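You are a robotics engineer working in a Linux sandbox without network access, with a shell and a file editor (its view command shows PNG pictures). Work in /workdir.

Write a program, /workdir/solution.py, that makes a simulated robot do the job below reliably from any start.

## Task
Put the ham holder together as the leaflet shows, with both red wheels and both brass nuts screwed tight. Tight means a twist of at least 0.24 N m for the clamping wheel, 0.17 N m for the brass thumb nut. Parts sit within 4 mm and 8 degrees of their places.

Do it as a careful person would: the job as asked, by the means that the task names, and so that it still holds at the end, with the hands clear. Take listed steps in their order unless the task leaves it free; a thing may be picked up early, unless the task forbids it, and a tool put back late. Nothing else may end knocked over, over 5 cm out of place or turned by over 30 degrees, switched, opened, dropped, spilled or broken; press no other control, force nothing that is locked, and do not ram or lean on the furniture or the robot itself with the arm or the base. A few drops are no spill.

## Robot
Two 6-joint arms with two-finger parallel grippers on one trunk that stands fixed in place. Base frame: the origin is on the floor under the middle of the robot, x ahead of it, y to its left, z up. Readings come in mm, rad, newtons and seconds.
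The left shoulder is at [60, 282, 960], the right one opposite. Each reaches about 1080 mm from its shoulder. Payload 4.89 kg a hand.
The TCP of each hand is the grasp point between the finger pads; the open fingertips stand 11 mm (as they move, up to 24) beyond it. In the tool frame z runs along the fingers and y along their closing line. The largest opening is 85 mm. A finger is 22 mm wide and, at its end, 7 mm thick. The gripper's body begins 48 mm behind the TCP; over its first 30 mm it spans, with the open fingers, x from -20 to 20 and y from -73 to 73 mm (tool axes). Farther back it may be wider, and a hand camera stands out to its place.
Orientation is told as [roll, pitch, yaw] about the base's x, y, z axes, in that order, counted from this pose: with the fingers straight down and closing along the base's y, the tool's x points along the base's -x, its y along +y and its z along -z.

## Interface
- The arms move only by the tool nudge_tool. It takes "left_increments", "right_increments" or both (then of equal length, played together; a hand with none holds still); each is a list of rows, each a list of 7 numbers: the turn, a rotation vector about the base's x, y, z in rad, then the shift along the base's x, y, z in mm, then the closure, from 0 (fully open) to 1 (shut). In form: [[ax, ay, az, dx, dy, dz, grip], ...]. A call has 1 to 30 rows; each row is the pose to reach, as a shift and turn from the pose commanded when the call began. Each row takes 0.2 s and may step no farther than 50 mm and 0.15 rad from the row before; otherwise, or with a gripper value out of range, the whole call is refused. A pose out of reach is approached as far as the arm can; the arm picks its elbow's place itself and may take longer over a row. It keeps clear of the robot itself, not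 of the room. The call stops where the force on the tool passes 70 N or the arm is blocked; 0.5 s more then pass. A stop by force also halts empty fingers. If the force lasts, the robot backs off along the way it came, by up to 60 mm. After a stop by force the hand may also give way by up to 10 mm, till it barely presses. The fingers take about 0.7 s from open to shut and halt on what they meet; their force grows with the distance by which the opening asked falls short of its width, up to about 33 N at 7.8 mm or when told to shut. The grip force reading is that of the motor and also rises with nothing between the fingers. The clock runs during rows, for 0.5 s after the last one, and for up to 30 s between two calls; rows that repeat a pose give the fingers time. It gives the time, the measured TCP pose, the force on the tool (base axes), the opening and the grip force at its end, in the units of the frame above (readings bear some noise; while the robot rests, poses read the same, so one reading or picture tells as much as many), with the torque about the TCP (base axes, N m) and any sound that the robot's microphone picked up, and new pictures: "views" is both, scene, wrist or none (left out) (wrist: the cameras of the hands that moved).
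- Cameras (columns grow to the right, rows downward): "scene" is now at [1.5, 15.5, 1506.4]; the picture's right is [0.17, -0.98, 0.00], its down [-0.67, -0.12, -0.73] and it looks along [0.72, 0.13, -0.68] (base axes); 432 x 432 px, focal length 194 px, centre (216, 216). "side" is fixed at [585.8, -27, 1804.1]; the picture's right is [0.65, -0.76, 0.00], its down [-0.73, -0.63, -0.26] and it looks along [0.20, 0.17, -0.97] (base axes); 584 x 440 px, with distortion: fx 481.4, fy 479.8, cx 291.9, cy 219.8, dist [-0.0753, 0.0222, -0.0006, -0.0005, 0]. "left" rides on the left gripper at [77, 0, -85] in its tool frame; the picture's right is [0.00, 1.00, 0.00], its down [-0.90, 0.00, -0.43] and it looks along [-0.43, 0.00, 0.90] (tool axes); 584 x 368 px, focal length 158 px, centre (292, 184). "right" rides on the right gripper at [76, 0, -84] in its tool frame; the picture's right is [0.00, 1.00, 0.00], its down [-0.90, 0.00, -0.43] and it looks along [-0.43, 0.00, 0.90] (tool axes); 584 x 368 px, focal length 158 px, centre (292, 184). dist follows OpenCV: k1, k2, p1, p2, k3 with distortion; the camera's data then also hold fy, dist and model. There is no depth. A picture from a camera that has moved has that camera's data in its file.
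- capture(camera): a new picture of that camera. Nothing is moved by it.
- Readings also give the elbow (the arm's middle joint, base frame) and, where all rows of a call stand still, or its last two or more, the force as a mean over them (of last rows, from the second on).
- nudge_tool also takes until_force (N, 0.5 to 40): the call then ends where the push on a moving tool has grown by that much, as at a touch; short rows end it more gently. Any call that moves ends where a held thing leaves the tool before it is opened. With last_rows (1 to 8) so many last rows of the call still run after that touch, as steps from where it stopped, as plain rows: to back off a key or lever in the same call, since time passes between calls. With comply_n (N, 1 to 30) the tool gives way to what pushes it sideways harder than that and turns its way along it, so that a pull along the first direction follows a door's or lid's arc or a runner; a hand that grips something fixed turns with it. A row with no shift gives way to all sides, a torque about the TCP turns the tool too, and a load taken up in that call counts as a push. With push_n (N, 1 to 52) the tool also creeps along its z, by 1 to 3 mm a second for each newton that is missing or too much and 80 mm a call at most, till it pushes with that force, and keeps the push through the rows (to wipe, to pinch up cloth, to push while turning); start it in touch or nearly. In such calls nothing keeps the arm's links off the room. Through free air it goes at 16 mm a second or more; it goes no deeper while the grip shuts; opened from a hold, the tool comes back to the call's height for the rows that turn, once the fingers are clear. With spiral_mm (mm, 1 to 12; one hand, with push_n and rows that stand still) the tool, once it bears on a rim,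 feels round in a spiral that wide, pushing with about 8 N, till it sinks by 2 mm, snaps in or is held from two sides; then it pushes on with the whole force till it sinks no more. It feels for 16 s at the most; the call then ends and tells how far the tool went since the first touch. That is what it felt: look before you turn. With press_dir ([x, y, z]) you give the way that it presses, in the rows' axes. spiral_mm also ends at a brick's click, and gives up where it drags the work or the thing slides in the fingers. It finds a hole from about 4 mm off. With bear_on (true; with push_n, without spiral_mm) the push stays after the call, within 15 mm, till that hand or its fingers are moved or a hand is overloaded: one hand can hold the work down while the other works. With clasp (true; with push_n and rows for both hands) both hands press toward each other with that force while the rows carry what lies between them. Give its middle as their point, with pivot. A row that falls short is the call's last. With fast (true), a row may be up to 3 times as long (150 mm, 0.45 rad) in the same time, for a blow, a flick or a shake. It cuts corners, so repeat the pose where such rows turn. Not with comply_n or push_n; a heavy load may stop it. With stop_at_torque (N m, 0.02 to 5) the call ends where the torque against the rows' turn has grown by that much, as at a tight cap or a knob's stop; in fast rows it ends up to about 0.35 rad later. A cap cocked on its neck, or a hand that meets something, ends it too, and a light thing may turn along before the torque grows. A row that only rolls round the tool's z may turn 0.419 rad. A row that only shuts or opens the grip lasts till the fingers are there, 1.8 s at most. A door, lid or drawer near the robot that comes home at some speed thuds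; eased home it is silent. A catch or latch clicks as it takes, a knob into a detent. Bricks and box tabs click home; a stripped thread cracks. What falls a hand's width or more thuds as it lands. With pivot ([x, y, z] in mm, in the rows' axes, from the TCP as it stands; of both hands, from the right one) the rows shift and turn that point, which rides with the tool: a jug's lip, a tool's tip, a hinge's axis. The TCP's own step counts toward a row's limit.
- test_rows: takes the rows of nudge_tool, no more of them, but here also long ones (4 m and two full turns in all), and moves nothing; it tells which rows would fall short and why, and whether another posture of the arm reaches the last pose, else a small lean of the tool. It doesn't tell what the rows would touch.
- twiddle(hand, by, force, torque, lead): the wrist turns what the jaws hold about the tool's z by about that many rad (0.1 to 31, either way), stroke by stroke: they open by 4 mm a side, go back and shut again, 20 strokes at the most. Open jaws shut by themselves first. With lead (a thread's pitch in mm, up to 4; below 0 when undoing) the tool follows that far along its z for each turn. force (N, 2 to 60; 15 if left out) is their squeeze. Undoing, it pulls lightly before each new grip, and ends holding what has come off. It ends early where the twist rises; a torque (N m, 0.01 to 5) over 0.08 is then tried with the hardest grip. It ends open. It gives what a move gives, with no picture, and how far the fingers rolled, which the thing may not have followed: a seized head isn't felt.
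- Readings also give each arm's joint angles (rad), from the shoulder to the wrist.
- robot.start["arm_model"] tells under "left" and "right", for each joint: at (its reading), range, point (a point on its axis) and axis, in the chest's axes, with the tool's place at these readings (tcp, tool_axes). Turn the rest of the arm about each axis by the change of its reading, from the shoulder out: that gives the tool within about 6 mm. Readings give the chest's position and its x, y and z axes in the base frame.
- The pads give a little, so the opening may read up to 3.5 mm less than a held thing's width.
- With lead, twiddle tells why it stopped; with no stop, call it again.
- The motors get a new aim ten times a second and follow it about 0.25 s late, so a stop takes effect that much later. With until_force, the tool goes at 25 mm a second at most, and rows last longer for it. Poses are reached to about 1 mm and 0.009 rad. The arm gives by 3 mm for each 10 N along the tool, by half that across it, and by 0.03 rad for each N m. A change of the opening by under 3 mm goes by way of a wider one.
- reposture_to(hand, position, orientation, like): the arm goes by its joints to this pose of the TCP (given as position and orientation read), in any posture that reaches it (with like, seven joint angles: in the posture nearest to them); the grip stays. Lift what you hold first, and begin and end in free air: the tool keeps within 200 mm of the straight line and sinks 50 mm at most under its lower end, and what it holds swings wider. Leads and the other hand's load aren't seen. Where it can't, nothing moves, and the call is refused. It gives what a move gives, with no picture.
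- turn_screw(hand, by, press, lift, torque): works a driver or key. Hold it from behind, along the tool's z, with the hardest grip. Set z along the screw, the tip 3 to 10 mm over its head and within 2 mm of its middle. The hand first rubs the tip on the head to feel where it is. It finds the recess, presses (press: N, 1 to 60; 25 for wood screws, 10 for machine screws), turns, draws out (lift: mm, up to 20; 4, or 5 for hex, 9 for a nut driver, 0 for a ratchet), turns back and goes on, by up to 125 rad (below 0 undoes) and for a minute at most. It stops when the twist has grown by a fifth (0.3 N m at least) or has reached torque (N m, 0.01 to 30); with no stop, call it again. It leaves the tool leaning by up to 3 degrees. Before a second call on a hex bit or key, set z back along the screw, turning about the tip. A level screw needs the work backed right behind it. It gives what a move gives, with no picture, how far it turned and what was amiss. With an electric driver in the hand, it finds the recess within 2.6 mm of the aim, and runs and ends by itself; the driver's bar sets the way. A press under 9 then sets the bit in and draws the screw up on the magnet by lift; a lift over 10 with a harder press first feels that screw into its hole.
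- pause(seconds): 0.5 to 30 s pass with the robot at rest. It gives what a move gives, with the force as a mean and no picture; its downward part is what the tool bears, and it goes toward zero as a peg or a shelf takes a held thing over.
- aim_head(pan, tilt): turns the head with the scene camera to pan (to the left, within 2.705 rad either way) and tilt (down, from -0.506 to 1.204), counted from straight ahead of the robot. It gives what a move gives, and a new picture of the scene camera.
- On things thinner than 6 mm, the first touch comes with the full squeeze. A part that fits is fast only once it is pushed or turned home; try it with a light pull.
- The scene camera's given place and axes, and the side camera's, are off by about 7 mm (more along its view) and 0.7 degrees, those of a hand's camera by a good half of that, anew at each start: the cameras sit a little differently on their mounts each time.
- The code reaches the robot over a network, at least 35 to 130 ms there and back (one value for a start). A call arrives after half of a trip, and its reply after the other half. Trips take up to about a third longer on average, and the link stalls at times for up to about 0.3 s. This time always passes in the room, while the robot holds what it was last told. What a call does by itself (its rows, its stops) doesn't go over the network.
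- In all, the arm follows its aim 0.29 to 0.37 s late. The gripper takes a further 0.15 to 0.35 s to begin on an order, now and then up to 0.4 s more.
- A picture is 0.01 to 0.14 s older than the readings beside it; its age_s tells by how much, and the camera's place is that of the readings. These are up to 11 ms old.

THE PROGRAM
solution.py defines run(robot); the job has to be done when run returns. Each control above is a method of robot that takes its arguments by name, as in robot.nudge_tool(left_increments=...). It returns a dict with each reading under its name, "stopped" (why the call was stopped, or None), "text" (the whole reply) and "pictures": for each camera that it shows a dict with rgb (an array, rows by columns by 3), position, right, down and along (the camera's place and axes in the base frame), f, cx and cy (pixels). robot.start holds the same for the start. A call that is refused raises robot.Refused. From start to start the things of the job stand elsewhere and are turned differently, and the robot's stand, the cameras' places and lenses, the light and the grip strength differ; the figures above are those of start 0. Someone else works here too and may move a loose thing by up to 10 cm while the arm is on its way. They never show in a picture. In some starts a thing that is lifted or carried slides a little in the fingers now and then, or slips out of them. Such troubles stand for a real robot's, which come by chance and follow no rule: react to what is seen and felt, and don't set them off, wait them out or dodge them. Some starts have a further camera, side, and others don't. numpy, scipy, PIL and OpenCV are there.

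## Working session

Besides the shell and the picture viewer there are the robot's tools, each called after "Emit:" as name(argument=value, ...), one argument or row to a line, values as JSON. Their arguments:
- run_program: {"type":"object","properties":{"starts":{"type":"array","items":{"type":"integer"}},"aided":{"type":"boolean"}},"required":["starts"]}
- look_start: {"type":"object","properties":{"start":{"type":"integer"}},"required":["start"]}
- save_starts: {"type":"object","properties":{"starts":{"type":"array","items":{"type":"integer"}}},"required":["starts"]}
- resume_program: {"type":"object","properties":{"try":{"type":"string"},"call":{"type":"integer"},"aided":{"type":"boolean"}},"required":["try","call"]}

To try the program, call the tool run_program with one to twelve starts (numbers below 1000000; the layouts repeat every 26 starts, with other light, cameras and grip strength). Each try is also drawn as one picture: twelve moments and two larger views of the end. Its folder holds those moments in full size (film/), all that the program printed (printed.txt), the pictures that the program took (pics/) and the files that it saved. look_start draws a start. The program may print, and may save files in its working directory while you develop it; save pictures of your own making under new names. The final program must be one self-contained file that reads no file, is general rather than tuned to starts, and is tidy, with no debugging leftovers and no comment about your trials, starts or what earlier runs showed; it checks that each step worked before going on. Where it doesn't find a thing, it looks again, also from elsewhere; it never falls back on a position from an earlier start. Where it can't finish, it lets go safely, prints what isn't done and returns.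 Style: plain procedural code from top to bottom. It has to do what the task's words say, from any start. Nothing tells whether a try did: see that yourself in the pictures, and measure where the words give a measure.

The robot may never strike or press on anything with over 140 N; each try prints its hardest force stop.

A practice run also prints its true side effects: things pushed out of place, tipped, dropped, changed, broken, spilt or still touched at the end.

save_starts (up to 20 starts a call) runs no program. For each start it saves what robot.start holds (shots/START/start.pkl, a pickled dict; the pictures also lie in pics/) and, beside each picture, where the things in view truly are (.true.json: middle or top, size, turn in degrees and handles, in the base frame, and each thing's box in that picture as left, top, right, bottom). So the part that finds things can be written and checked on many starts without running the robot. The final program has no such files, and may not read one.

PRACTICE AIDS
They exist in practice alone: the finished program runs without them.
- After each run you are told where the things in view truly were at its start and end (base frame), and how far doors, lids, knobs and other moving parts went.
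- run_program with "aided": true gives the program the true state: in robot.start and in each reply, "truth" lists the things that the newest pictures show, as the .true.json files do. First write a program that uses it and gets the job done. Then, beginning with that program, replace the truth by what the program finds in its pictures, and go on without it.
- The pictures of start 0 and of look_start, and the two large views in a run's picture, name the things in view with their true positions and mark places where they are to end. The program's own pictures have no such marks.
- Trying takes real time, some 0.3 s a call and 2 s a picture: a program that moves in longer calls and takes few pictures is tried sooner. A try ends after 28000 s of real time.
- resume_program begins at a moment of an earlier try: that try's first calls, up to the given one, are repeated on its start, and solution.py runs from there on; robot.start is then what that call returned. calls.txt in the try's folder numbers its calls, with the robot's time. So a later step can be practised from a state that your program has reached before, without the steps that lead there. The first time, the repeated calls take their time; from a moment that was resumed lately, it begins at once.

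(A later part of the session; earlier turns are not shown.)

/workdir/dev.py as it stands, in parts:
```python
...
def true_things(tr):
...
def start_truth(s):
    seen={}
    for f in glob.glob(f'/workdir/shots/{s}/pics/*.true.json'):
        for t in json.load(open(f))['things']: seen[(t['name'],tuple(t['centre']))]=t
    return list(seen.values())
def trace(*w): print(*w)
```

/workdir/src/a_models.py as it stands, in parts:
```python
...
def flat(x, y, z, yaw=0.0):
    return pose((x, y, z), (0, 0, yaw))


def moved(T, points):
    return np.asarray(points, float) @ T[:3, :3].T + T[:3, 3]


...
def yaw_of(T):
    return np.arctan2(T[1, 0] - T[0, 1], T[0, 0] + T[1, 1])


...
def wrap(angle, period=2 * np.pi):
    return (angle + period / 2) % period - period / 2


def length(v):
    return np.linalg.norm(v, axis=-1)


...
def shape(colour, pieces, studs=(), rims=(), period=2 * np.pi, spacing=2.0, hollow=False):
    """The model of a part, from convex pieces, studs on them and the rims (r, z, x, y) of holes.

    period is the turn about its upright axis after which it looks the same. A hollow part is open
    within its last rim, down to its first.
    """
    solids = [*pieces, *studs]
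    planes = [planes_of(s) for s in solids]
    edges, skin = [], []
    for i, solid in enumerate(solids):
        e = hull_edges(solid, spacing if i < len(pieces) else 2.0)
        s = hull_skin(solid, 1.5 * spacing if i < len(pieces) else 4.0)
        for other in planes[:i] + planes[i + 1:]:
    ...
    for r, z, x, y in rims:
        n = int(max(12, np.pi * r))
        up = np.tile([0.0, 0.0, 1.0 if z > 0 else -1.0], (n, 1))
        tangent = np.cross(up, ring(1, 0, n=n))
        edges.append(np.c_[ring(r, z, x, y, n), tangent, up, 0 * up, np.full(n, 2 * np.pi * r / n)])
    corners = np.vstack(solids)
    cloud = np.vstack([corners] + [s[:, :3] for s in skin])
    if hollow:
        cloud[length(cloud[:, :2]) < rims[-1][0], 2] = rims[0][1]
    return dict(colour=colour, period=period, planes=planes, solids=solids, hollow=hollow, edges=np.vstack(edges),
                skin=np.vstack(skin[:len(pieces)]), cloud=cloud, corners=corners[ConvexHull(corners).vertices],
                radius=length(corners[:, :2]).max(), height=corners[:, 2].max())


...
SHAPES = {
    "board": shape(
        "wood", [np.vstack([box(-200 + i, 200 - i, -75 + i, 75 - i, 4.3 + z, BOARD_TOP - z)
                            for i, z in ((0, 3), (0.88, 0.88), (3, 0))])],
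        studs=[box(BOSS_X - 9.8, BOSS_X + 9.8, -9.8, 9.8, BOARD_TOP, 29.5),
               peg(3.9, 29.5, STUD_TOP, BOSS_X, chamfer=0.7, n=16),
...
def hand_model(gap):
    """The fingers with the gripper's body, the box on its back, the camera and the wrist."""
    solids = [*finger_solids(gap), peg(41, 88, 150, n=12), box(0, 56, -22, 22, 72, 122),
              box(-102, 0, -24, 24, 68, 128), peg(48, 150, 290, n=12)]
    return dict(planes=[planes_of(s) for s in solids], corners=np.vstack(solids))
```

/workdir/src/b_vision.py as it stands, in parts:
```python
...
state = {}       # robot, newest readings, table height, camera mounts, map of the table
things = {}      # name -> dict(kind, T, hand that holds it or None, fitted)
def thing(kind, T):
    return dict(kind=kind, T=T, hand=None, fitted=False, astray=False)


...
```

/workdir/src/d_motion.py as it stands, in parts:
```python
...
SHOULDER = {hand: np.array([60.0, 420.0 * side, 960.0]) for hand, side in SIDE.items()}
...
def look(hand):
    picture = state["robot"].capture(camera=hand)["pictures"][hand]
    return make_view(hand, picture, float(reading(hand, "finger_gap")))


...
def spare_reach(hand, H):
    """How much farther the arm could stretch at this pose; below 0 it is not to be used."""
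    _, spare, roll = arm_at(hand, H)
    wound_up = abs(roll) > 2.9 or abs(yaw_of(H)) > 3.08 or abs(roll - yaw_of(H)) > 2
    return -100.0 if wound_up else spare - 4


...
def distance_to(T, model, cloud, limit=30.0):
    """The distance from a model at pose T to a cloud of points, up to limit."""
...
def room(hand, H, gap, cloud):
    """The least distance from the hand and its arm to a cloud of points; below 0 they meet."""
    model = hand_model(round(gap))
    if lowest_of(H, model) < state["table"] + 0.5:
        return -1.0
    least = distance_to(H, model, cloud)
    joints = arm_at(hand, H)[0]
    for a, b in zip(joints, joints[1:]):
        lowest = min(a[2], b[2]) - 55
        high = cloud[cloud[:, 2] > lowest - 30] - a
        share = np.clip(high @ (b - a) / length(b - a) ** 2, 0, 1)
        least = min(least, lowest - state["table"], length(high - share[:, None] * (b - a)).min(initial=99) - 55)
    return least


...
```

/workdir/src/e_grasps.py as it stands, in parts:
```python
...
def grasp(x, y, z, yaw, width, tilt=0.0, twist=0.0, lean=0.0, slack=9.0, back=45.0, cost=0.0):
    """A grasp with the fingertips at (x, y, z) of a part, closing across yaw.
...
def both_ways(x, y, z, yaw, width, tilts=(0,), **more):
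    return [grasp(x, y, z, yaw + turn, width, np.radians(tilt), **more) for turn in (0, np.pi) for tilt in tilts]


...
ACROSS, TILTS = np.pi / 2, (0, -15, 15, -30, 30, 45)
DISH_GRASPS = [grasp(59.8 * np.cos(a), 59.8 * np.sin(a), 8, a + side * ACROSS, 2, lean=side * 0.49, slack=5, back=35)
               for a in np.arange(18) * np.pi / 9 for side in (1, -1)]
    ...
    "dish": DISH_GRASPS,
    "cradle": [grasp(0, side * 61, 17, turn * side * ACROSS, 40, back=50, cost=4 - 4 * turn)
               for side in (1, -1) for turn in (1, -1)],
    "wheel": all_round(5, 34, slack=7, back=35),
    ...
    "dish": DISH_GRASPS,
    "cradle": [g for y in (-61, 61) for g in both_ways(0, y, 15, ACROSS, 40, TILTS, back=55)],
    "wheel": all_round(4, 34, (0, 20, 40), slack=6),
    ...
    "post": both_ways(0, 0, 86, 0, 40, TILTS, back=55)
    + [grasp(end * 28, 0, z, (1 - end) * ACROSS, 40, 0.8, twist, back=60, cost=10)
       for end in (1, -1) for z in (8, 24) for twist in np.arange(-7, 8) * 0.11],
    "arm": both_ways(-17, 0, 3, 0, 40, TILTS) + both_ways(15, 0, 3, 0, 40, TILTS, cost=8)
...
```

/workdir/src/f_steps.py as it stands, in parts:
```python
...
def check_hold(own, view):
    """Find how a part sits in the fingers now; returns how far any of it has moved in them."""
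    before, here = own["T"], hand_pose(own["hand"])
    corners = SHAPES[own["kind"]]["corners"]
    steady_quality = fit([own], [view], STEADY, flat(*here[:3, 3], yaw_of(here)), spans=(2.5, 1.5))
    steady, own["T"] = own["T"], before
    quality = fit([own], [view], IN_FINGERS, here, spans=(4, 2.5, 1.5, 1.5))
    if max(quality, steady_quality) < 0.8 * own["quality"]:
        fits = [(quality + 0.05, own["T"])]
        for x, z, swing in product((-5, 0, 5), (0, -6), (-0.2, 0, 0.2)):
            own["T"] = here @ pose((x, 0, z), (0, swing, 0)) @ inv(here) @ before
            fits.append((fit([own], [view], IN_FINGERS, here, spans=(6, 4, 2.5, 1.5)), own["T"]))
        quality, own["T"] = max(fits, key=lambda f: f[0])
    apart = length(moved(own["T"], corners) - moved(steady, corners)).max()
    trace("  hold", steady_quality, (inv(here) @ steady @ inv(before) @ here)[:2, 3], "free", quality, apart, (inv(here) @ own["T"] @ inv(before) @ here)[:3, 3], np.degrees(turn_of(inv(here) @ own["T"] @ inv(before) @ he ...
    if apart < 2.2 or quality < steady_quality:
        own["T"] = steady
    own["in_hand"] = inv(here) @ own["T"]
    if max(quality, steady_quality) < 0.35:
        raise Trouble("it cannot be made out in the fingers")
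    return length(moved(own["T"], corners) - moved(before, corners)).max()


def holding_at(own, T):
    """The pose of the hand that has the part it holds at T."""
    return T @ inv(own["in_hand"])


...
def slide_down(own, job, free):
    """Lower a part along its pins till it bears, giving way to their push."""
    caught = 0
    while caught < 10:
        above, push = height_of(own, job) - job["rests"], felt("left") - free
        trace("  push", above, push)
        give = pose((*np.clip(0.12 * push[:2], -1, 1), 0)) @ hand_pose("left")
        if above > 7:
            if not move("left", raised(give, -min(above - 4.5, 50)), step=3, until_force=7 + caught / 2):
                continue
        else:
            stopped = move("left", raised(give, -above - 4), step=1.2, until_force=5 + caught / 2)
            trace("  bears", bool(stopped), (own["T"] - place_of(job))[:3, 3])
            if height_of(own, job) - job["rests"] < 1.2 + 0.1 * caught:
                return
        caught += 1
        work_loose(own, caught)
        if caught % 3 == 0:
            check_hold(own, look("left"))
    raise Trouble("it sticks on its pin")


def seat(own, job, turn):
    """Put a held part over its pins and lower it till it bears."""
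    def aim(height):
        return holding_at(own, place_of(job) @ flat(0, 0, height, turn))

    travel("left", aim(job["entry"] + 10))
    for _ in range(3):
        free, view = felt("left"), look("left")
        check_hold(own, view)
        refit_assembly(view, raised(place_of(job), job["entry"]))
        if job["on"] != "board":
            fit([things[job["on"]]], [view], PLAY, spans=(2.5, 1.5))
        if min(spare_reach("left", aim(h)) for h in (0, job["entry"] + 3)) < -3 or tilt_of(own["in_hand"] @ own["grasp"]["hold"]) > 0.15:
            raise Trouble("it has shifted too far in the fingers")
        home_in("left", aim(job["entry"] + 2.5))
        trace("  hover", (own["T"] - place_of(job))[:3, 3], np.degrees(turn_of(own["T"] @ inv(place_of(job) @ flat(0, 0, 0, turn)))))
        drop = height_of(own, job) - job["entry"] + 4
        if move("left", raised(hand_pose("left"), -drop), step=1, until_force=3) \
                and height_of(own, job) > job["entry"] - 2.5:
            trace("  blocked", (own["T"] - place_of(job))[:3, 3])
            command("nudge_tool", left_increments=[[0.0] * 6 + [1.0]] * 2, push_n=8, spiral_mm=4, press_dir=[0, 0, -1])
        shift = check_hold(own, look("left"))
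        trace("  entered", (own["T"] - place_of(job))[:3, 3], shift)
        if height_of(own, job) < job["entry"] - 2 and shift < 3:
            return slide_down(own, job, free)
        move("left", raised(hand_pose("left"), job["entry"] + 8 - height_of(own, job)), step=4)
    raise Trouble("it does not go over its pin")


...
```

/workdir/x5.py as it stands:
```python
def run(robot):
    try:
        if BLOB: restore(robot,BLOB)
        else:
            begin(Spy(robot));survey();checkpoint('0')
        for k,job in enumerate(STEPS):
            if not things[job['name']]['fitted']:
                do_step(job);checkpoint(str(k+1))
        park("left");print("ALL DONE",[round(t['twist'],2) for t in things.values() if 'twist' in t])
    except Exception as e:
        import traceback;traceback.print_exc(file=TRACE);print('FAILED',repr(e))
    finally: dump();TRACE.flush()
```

View /workdir/runs/031_start9/pics/000_side.png

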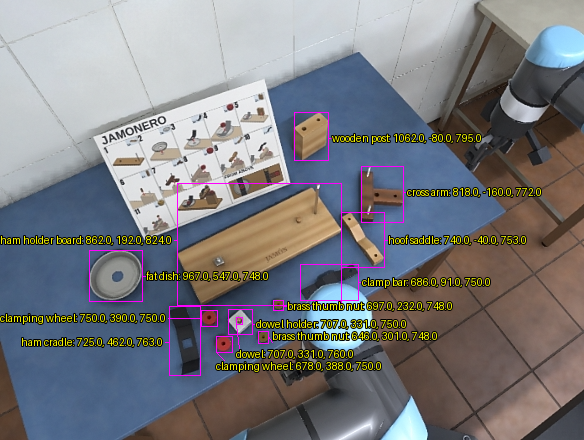

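```bash
cd /workdir && cat > t12.py <<'E'
exec(open('dev.py').read())
for s in range(26):
    TT=true_things(start_truth(s));p=TT['post']['T']
    d=p[:2,3]-SHOULDER['right'][:2]
    print(s,p[:2,3],'yaw',round(np.degrees(yaw_of(p))),'dist R',round(length(d)),'L',round(length(p[:2,3]-SHOULDER['left'][:2])),'axis vs radial',round(np.degrees(wrap(yaw_of(p)-np.arctan2(d[1],d[0]),np.pi))),'| arm',TT['arm']['T'][:2,3],'saddle',TT['saddle']['T'][:2,3])
E
python3 t12.py
```

```text
0 [ 943. -137.] yaw -91 dist R 927 L 1044 axis vs radial 71 | arm [ 781.87 -184.7 ] saddle [766. -50.]
1 [1001. -135.] yaw -110 dist R 983 L 1092 axis vs radial 53 | arm [ 840.93 -155.04] saddle [717. -30.]
2 [1012.  -92.] yaw -109 dist R 1007 L 1081 axis vs radial 52 | arm [ 768.27 -168.47] saddle [793. -51.]
3 [ 967. -140.] yaw -95 dist R 949 L 1066 axis vs radial 68 | arm [ 844.45 -147.49] saddle [806. -37.]
4 [981. -76.] yaw -61 dist R 983 L 1046 axis vs radial -81 | arm [ 723.9  -170.67] saddle [706.  -8.]
5 [ 988. -122.] yaw -105 dist R 975 L 1075 axis vs radial 57 | arm [ 806.73 -160.47] saddle [752. -48.]
6 [ 932. -162.] yaw -87 dist R 909 L 1048 axis vs radial 77 | arm [ 739.27 -173.59] saddle [745. -34.]
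7 [ 963. -152.] yaw -63 dist R 942 L 1069 axis vs radial -80 | arm [ 769.55 -141.49] saddle [712. -10.]
8 [1031. -116.] yaw -124 dist R 1017 L 1109 axis vs radial 39 | arm [ 840.82 -221.34] saddle [856. -33.]
9 [1062.  -80.] yaw -82 dist R 1058 L 1120 axis vs radial 79 | arm [ 812.13 -168.7 ] saddle [740. -40.]
10 [ 972. -129.] yaw -100 dist R 957 L 1064 axis vs radial 62 | arm [ 822.4  -168.44] saddle [741. -47.]
11 [943. -41.] yaw -104 dist R 961 L 996 axis vs radial 53 | arm [ 767.28 -176.14] saddle [814. -38.]
12 [1038.  -64.] yaw -61 dist R 1041 L 1091 axis vs radial -81 | arm [ 748.18 -193.34] saddle [725. -67.]
13 [ 997. -145.] yaw -69 dist R 977 L 1094 axis vs radial -85 | arm [ 810.25 -166.09] saddle [758. -10.]
14 [933. -62.] yaw -102 dist R 944 L 997 axis vs radial 56 | arm [ 791.64 -154.23] saddle [768. -41.]
15 [926. -71.] yaw -96 dist R 934 L 996 axis vs radial 62 | arm [ 759.98 -172.6 ] saddle [708. -23.]
16 [ 917. -125.] yaw -84 dist R 906 L 1016 axis vs radial 77 | arm [ 750.89 -177.09] saddle [712. -32.]
17 [ 973. -118.] yaw -121 dist R 962 L 1060 axis vs radial 41 | arm [ 747.72 -169.42] saddle [707. -45.]
18 [ 934. -136.] yaw -91 dist R 919 L 1036 axis vs radial 71 | arm [ 759.64 -193.37] saddle [706. -18.]
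19 [1006. -107.] yaw -97 dist R 996 L 1083 axis vs radial 65 | arm [ 797.54 -199.4 ] saddle [810. -53.]
20 [ 938. -147.] yaw -125 dist R 919 L 1045 axis vs radial 38 | arm [ 725.82 -180.5 ] saddle [742.  -8.]
21 [871. -33.] yaw -116 dist R 899 L 929 axis vs radial 38 | arm [ 887.1  -189.67] saddle [725. -11.]
22 [1013. -135.] yaw -122 dist R 995 L 1103 axis vs radial 41 | arm [ 805.24 -179.99] saddle [807. -36.]
23 [1042. -124.] yaw -75 dist R 1026 L 1123 axis vs radial 88 | arm [ 868.18 -220.5 ] saddle [785. -51.]
24 [ 956. -105.] yaw -67 dist R 950 L 1038 axis vs radial -86 | arm [ 732.82 -190.27] saddle [710. -32.]
25 [ 987. -144.] yaw -79 dist R 967 L 1085 axis vs radial 84 | arm [ 825.93 -206.74] saddle [775. -63.]
```

```bash
cd /workdir && grep -h -A7 " shift" runs/030_start{1,2,5,6}/trace.txt | cut -c1-170 | head -90; grep -n "^87 \|^110 \|^138 " runs/030_start5/calls.log | cut -c1-200; grep "^61 " runs/030_start3/calls.log | cut -c1-200
```

```text
[147 t=308 r=352]  shift right [1000.7  -134.85] [862.  66.] [30.  0.]
[150 t=317 r=359]   seen 0.98 [0.48 0.99 0.  ] 0.92
[150 t=317 r=359]   flipped 0.87
[155 t=326 r=364]   gap 40.1 26.0 [-0.2 -0.7  0.6]
[156 t=326 r=365]   in fingers 0.95 [-0.09  0.16  0.  ] 0.13
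[158 t=329 r=369]   hold 0.96 [-0.01 -0.03] free 0.97 0.22 [ 0.03 -0.13  0.06] 0.06 40.1
[160 t=333 r=371]   down [ 0.24  0.84 -0.01]
[163 t=336 r=375]   seen 0.98 [0.08 0.18 0.  ] 0.92
--
[211 t=420 r=452]  shift right [ 840.7  -154.84] [ 718. -186.] [0. 0.]
[214 t=428 r=457]   seen 0.98 [ 0.45  0.58 -0.  ] 0.87
[218 t=435 r=460]   gap 40.0 25.7 [-0.2 -0.5  0.6]
[219 t=435 r=461]   in fingers 0.89 [-0.32 -0.16 -0.  ] 0.07
[221 t=438 r=464]   hold 0.87 [ 0.02 -0.42] free 0.83 0.89 [ 0.23 -0.43 -0.65] 0.23 40.0
[223 t=441 r=467]   down [-1.18 -0.11  0.21]
[226 t=444 r=469]   seen 0.94 [-0.27  0.45 -0.  ] 0.88
[229 t=454 r=474]   seen 0.97 [-0.11 -0.1  -0.  ] 0.86
--
[149 t=292 r=374]  shift right [1011.94  -91.1 ] [862.  66.] [45.  0.]
[152 t=302 r=381]   seen 0.98 [0.06 1.38 0.  ] 0.87
[152 t=302 r=381]   flipped 0.77
[158 t=312 r=386]   gap 39.8 33.7 [0.  0.1 0.4]
[159 t=312 r=387]   in fingers 0.94 [-1.23 -0.94  0.  ] 0.07
[161 t=315 r=391]   hold 0.92 [-0.15  0.11] free 0.94 1.08 [-0.49  0.17  0.47] -0.26 39.8
[163 t=319 r=395]   down [0.24 0.88 0.17]
[166 t=322 r=398]   seen 0.98 [ 0.07 -0.09  0.  ] 0.87
--
[88 t=154 r=207] TROUBLE cradle: it has shifted too far in the fingers
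[88 t=154 r=207] cradle
[91 t=159 r=214]   hold 0.36 [-1.61 -0.18] free 0.83 22.46 [-3.56  0.17  1.05] -9.61 40.0
[93 t=162 r=216]   down [-2.78 -0.32  2.26]
[96 t=165 r=219]   seen 0.89 [-0.6   0.15 -0.  ] 0.94
[102 t=173 r=225]   search cradle 0.82 [858.62 479.83 739.99] [858.71 479.92 739.99]
[104 t=176 r=227]   seen 0.82 [-0.87 -0.06 -0.  ] 0.95
[107 t=182 r=231]   gap 40.0 32.9 [-0.5 -0.3  0.4]
--
[118 t=193 r=243] TROUBLE cradle: it has shifted too far in the fingers
[118 t=193 r=243] cradle
[121 t=198 r=249]   hold 0.4 [-3.04 -0.5 ] free 0.82 21.79 [-3.78  0.13  0.22] -9.29 40.0
[123 t=201 r=251]   down [-2.61 -0.32  0.13]
[126 t=204 r=254]   seen 0.87 [ 0.54 -0.52 -0.  ] 0.92
[132 t=213 r=261]   search cradle 0.85 [787.94 497.15 739.99] [787.9  497.36 739.99]
[134 t=216 r=263]   seen 0.82 [-0.64  0.06 -0.  ] 0.94
[136 t=221 r=266]   gap 40.2 33.3 [-0.1  0.8 -0.8]
--
[146 t=231 r=277] TROUBLE cradle: it has shifted too far in the fingers
[146 t=231 r=277] cradle
[149 t=236 r=284]   hold 0.45 [-1.84  0.03] free 0.85 19.71 [-2.57 -0.18  0.03] -8.19 40.2
[151 t=239 r=287]   down [-2.27 -0.08 -0.47]
[154 t=242 r=289]   seen 0.88 [ 0.03  0.65 -0.  ] 0.93
[160 t=250 r=295]   search cradle 0.84 [823.76 498.57 739.99] [823.56 498.54 739.99]
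[162 t=253 r=298]   seen 0.72 [-1.5  -0.25 -0.  ] 0.95
[166 t=260 r=302]   gap 39.8 32.5 [ 0.6 -0.8  0.3]
--
[309 t=487 r=587]  shift right [ 987.7  -123.04] [862.  66.] [30.  0.]
[312 t=496 r=592]   seen 0.97 [-0.39  0.58 -0.  ] 0.89
[312 t=496 r=592]   flipped 0.87
[316 t=503 r=596]   gap 39.6 32.7 [-0.3  0.4  0. ]
[317 t=503 r=596]   in fingers 0.94 [0.65 1.17 0.  ] -0.04
[319 t=506 r=599]   hold 0.92 [-0.34 -0.05] free 0.93 0.32 [-0.13 -0.12  0.14] 0.23 39.6
[321 t=510 r=601]   down [ 0.35 -0.19  0.2 ]
[324 t=512 r=604]   seen 0.98 [-0.02 -0.04  0.  ] 0.88
--
[369 t=586 r=668]  shift right [ 806.43 -161.  ] [ 700. -204.] [0. 0.]
[372 t=595 r=673]   seen 0.93 [-0.78  0.12 -0.  ] 0.93
[374 t=600 r=676]   gap 39.9 32.7 [-0.3  0.7  0. ]
[375 t=600 r=677]   in fingers 0.88 [-1.12  0.    0.  ] 0.05
[377 t=602 r=680]   hold 0.75 [-0.28  0.13] free 0.75 0.28 [-0.24  0.11  0.05] -0.16 39.9
[379 t=605 r=682]   down [ 0.2   0.28 -0.1 ]
[382 t=608 r=684]   seen 0.91 [ 0.09 -0.25 -0.  ] 0.86
[385 t=618 r=689]   seen 0.96 [ 1.12 -0.27 -0.  ] 0.87
--
[193 t=325 r=402]  shift right [ 932.38 -162.56] [862.  66.] [15.  0.]
[196 t=335 r=408]   seen 0.99 [-0.71  0.8   0.  ] 0.86
[196 t=335 r=408]   flipped 0.78
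[201 t=343 r=412]   gap 40.0 25.4 [0.2 0.1 0.3]
[202 t=343 r=413]   in fingers 0.92 [-0.19 -0.65 -0.  ] 0.17
[204 t=346 r=416]   hold 0.9 [-0.08 -0.01] free 0.99 1.94 [ 0.11  0.02 -0.53] -0.75 40.0
[206 t=349 r=418]   down [-0.42 -0.13  0.09]
[209 t=352 r=422]   seen 0.99 [0.   0.29 0.  ] 0.85
63:87 154.2 pause l n=1 [0 0 0 0 0 0 0] {'seconds': 0.5} -> [951.4 335.6 834.1] [ 0.   -0.11 11.97] F[ 0.2  0.1 -2.1] T[ 0.03 -0.12  0.  ] gap 40.0 32.8 
79:110 186.1 pause l n=1 [0 0 0 0 0 0 0] {'seconds': 0.5} -> [951.  335.6 834. ] [-0.29 -0.17 12.2 ] F[ 0.5  0.6 -2.7] T[ 0.   -0.16 -0.01] gap 40.0 32.8 
98:138 224.4 nudge l n=11 [  -0.      0.      0.01  103.69 -174.12   55.      1.  ] {} -> [950.7 335.  834.8] [ 0.   -0.4  12.09] F[-0.4 -0.5 -2. ] T[ 0.   -0.14 -0.02] gap 40.2 32.5 
61 121.5 pause l n=1 [0 0 0 0 0 0 0] {'seconds': 0.5} -> [922.1 314.1 833.1] [ 0.11  0.52 -0.29] F[-3.6  0.1 -1.3] T[ 0.02  0.11 -0.01] gap 40.0 25.8 
```

```bash
cd /workdir && cat > t13.py <<'E'
exec(open('dev.py').read())
state.update(table=740.,leaflet=np.zeros((0,3)))
own=thing('post',flat(1062,-80,740,np.radians(-82)));things['post']=own
itself=moved(own['T'],SHAPES['post']['cloud']);cloud=np.array([[0,0,0.]])
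for x in (22,28):
 for z in (24,45,65,85):
  for tilt in (0.8,1.0,1.2):
    out=[]
    for tw in (0.44,0.55,0.66,0.77,0.88,1.0):
        best=None
        for end in (1,-1):
          for s in (1,-1):
            g=grasp(end*x,0,z,(1-end)*ACROSS,40,tilt,s*tw,back=60);H=own['T']@g['take']
            sp=min(spare_reach('right',H),spare_reach('right',H@g['back']))
            if best is None or sp>best[0]: best=(sp,room('right',H,85.3,cloud),distance_to(H,hand_model(85),itself))
        out.append('%4.0f/%2.0f/%4.1f'%best)
    print(x,z,tilt,' '.join(out))
E
python3 t13.py; grep -h "^19[0-9] \|^18[0-9] " runs/030_start1/calls.log | grep pause | cut -c1-200 | head -5
```

```text
22 24 0.8  -42/30/ 7.4  -27/30/ 7.0  -14/30/ 6.9   -3/30/ 6.8    6/30/ 5.5   14/30/ 2.6
22 24 1.0  -34/30/14.0  -20/30/12.3   -7/30/11.2    4/30/ 9.6   14/30/ 6.9   23/30/ 5.1
22 24 1.2  -41/22/14.7  -30/ 7/13.6  -19/-2/11.5   -7/-8/10.5    4/-12/ 8.0   15/-14/ 6.2
22 45 0.8  -41/30/ 9.7  -26/30/ 9.2  -13/30/ 8.7   -2/30/ 7.3    8/30/ 5.4   16/30/ 2.8
22 45 1.0  -33/30/14.4  -18/30/12.7   -5/30/10.2    7/30/ 8.3   17/30/ 6.8   26/30/ 4.4
22 45 1.2  -37/30/14.7  -26/28/13.6  -15/19/12.2   -3/13/11.1    8/ 9/ 7.6   19/ 7/ 6.5
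22 65 0.8  -41/30/13.0  -26/30/11.3  -13/30/ 9.2   -1/30/ 7.7    8/30/ 4.7   17/30/ 3.2
22 65 1.0  -31/30/14.6  -16/30/12.5   -3/30/ 9.7    9/30/ 8.9   19/30/ 7.5   28/30/ 3.6
22 65 1.2  -35/30/14.8  -23/30/13.6  -11/30/11.8    1/30/10.0   12/29/ 8.4   23/27/ 6.4
22 85 0.8  -41/30/13.3  -26/30/11.2  -13/30/ 9.4   -1/30/ 7.5    9/30/ 4.9   17/30/ 3.1
22 85 1.0  -31/30/14.6  -15/30/12.9   -2/30/10.7   10/30/ 8.7   21/30/ 7.1   30/30/ 4.6
22 85 1.2  -33/30/14.6  -21/30/13.4   -9/30/12.6    4/30/10.5   15/30/ 8.9   26/30/ 6.5
28 24 0.8  -41/30/11.2  -27/30/10.6  -14/30/ 8.5   -3/30/ 7.2    7/30/ 5.7   15/30/ 3.0
28 24 1.0  -34/30/14.4  -20/30/12.3   -7/30/10.5    4/30/ 9.5   14/30/ 6.5   24/30/ 5.4
28 24 1.2  -40/23/15.1  -29/ 8/13.0  -18/-1/12.1   -7/-8/ 9.5    4/-11/ 8.7   15/-14/ 6.0
28 45 0.8  -41/30/13.6  -26/30/12.0  -13/30/ 9.3   -1/30/ 6.9    8/30/ 5.9   17/30/ 2.4
28 45 1.0  -32/30/14.1  -18/30/12.8   -5/30/10.6    7/30/ 8.1   17/30/ 6.9   27/30/ 4.9
28 45 1.2  -37/30/15.2  -26/29/13.3  -14/20/11.9   -3/13/11.3    9/10/ 8.0   20/ 7/ 6.3
28 65 0.8  -41/30/12.8  -26/30/10.9  -12/30/ 9.6   -1/30/ 8.1    9/30/ 5.3   18/30/ 2.7
28 65 1.0  -31/30/13.9  -16/30/11.8   -3/30/10.7    9/30/ 8.7   19/30/ 7.3   29/30/ 4.0
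28 65 1.2  -34/30/15.4  -23/30/13.8  -11/30/12.6    1/30/ 9.4   12/30/ 8.3   24/27/ 6.3
28 85 0.8  -41/30/13.4  -26/30/11.8  -12/30/10.1   -1/30/ 7.3    9/30/ 5.0   18/30/ 2.9
28 85 1.0  -31/30/14.9  -15/30/12.3   -2/30/11.3   11/30/10.0   21/30/ 7.2   31/30/ 4.7
28 85 1.2  -32/30/16.3  -20/30/14.9   -8/30/13.1    4/30/10.7   16/30/ 9.7   27/30/ 6.5
182 369.5 pause l n=1 [0 0 0 0 0 0 0] {'seconds': 0.5} -> [ 865.4  375.9 1000.6] [ 0.17 -0.11 94.71] F[-0.3 -0.3 -3.4] T[ 0.   -0.01  0.  ] gap 39.8 26.1 
184 374.9 pause l n=1 [0 0 0 0 0 0 0] {'seconds': 0.5} -> [865.5 375.2 950.4] [ 0.17 -0.23 94.71] F[-0.3 -0.5 -2.4] T[ 0.03  0.   -0.03] gap 39.8 25.7 
186 380.2 pause l n=1 [0 0 0 0 0 0 0] {'seconds': 0.5} -> [866.1 375.4 900.3] [ 0.17 -0.23 94.71] F[ 0.5  0.  -2.7] T[ 0.03 -0.01  0.02] gap 39.8 25.6 
188 384.1 pause l n=1 [0 0 0 0 0 0 0] {'seconds': 0.5} -> [866.  375.4 873.4] [-0.29 -0.11 94.6 ] F[ 2.9 -1.9 -0.7] T[ 0.09 -0.33 -0.1 ] gap 39.8 26.4 
199 405.4 pause l n=1 [0 0 0 0 0 0 0] {'seconds': 0.5} -> [863.9 394.3 927.1] [  0.    0.  -10.2] F[-0.6 -0.2  0. ] T[0.01 0.01 0.01] gap 11.6 25.7 
```

```bash
cd /workdir && python3 - <<'E'
import re
def sub(f,a,b,n=1):
    s=open(f).read();assert s.count(a)>=1,(f,a);open(f,'w').write(s.replace(a,b) if n==0 else s.replace(a,b,n))
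sub('src/a_models.py',"cloud[length(cloud[:, :2]) < rims[-1][0], 2] = rims[0][1]","cloud[length(cloud[:, :2]) < rims[-1][0], 2] = 0")
sub('src/a_models.py',"within its last rim, down to its first.","within its last rim.")
sub('src/e_grasps.py',"a + side * ACROSS, 2, lean=side * 0.49, slack=5, back=35)","a + side * ACROSS, 4, lean=side * 0.49, slack=4.5, back=35)")
sub('src/e_grasps.py','''    "cradle": [grasp(0, side * 61, 17, turn * side * ACROSS, 40, back=50, cost=4 - 4 * turn)
               for side in (1, -1) for turn in (1, -1)],''','''    "cradle": both_ways(0, 0, -0.3, ACROSS, 40, slack=7, back=35),''')
sub('src/e_grasps.py','''[g for y in (-61, 61) for g in both_ways(0, y, 15, ACROSS, 40, TILTS, back=55)],''','''both_ways(0, 0, -0.3, ACROSS, 40, slack=7, back=35)
    + [g for y in (-38, 38) for g in both_ways(0, y, 0.5, ACROSS, 40, TILTS, back=55, cost=15)],''')
sub('src/e_grasps.py','''    + [grasp(end * 28, 0, z, (1 - end) * ACROSS, 40, 0.8, twist, back=60, cost=10)
       for end in (1, -1) for z in (8, 24) for twist in np.arange(-7, 8) * 0.11],''','''    + [grasp(end * 22, 0, 50, (1 - end) * ACROSS, 40, tilt, twist, back=60, cost=10)
       for end in (1, -1) for tilt in (0.8, 1.0) for twist in np.arange(-9, 10) * 0.11],''')
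sub('src/d_motion.py','state["table"] + 0.5:','state["table"] - 1:')
sub('src/f_steps.py','''    if apart < 2.2 or quality < steady_quality:''','''    if apart < 2.2 or quality < max(steady_quality + 0.1, 0.85 * own["quality"]):''')
sub('src/f_steps.py','''        shift = check_hold(own, look("left"))
        trace("  entered"''','''        shift = check_hold(own, look("left")) if can_swing(own) else 0
        trace("  entered"''')
sub('src/f_steps.py','''        if caught % 3 == 0:''','''        if caught % 3 == 0 and can_swing(own):''')
sub('src/f_steps.py','''def holding_at(own, T):''','''def can_swing(own):
    """Whether a part is so long that a light touch at its end turns it in the fingers."""
    return SHAPES[own["kind"]]["radius"] > 25


def holding_at(own, T):''')
E
python3 build.py x5.py
```

```text
1659 lines
```

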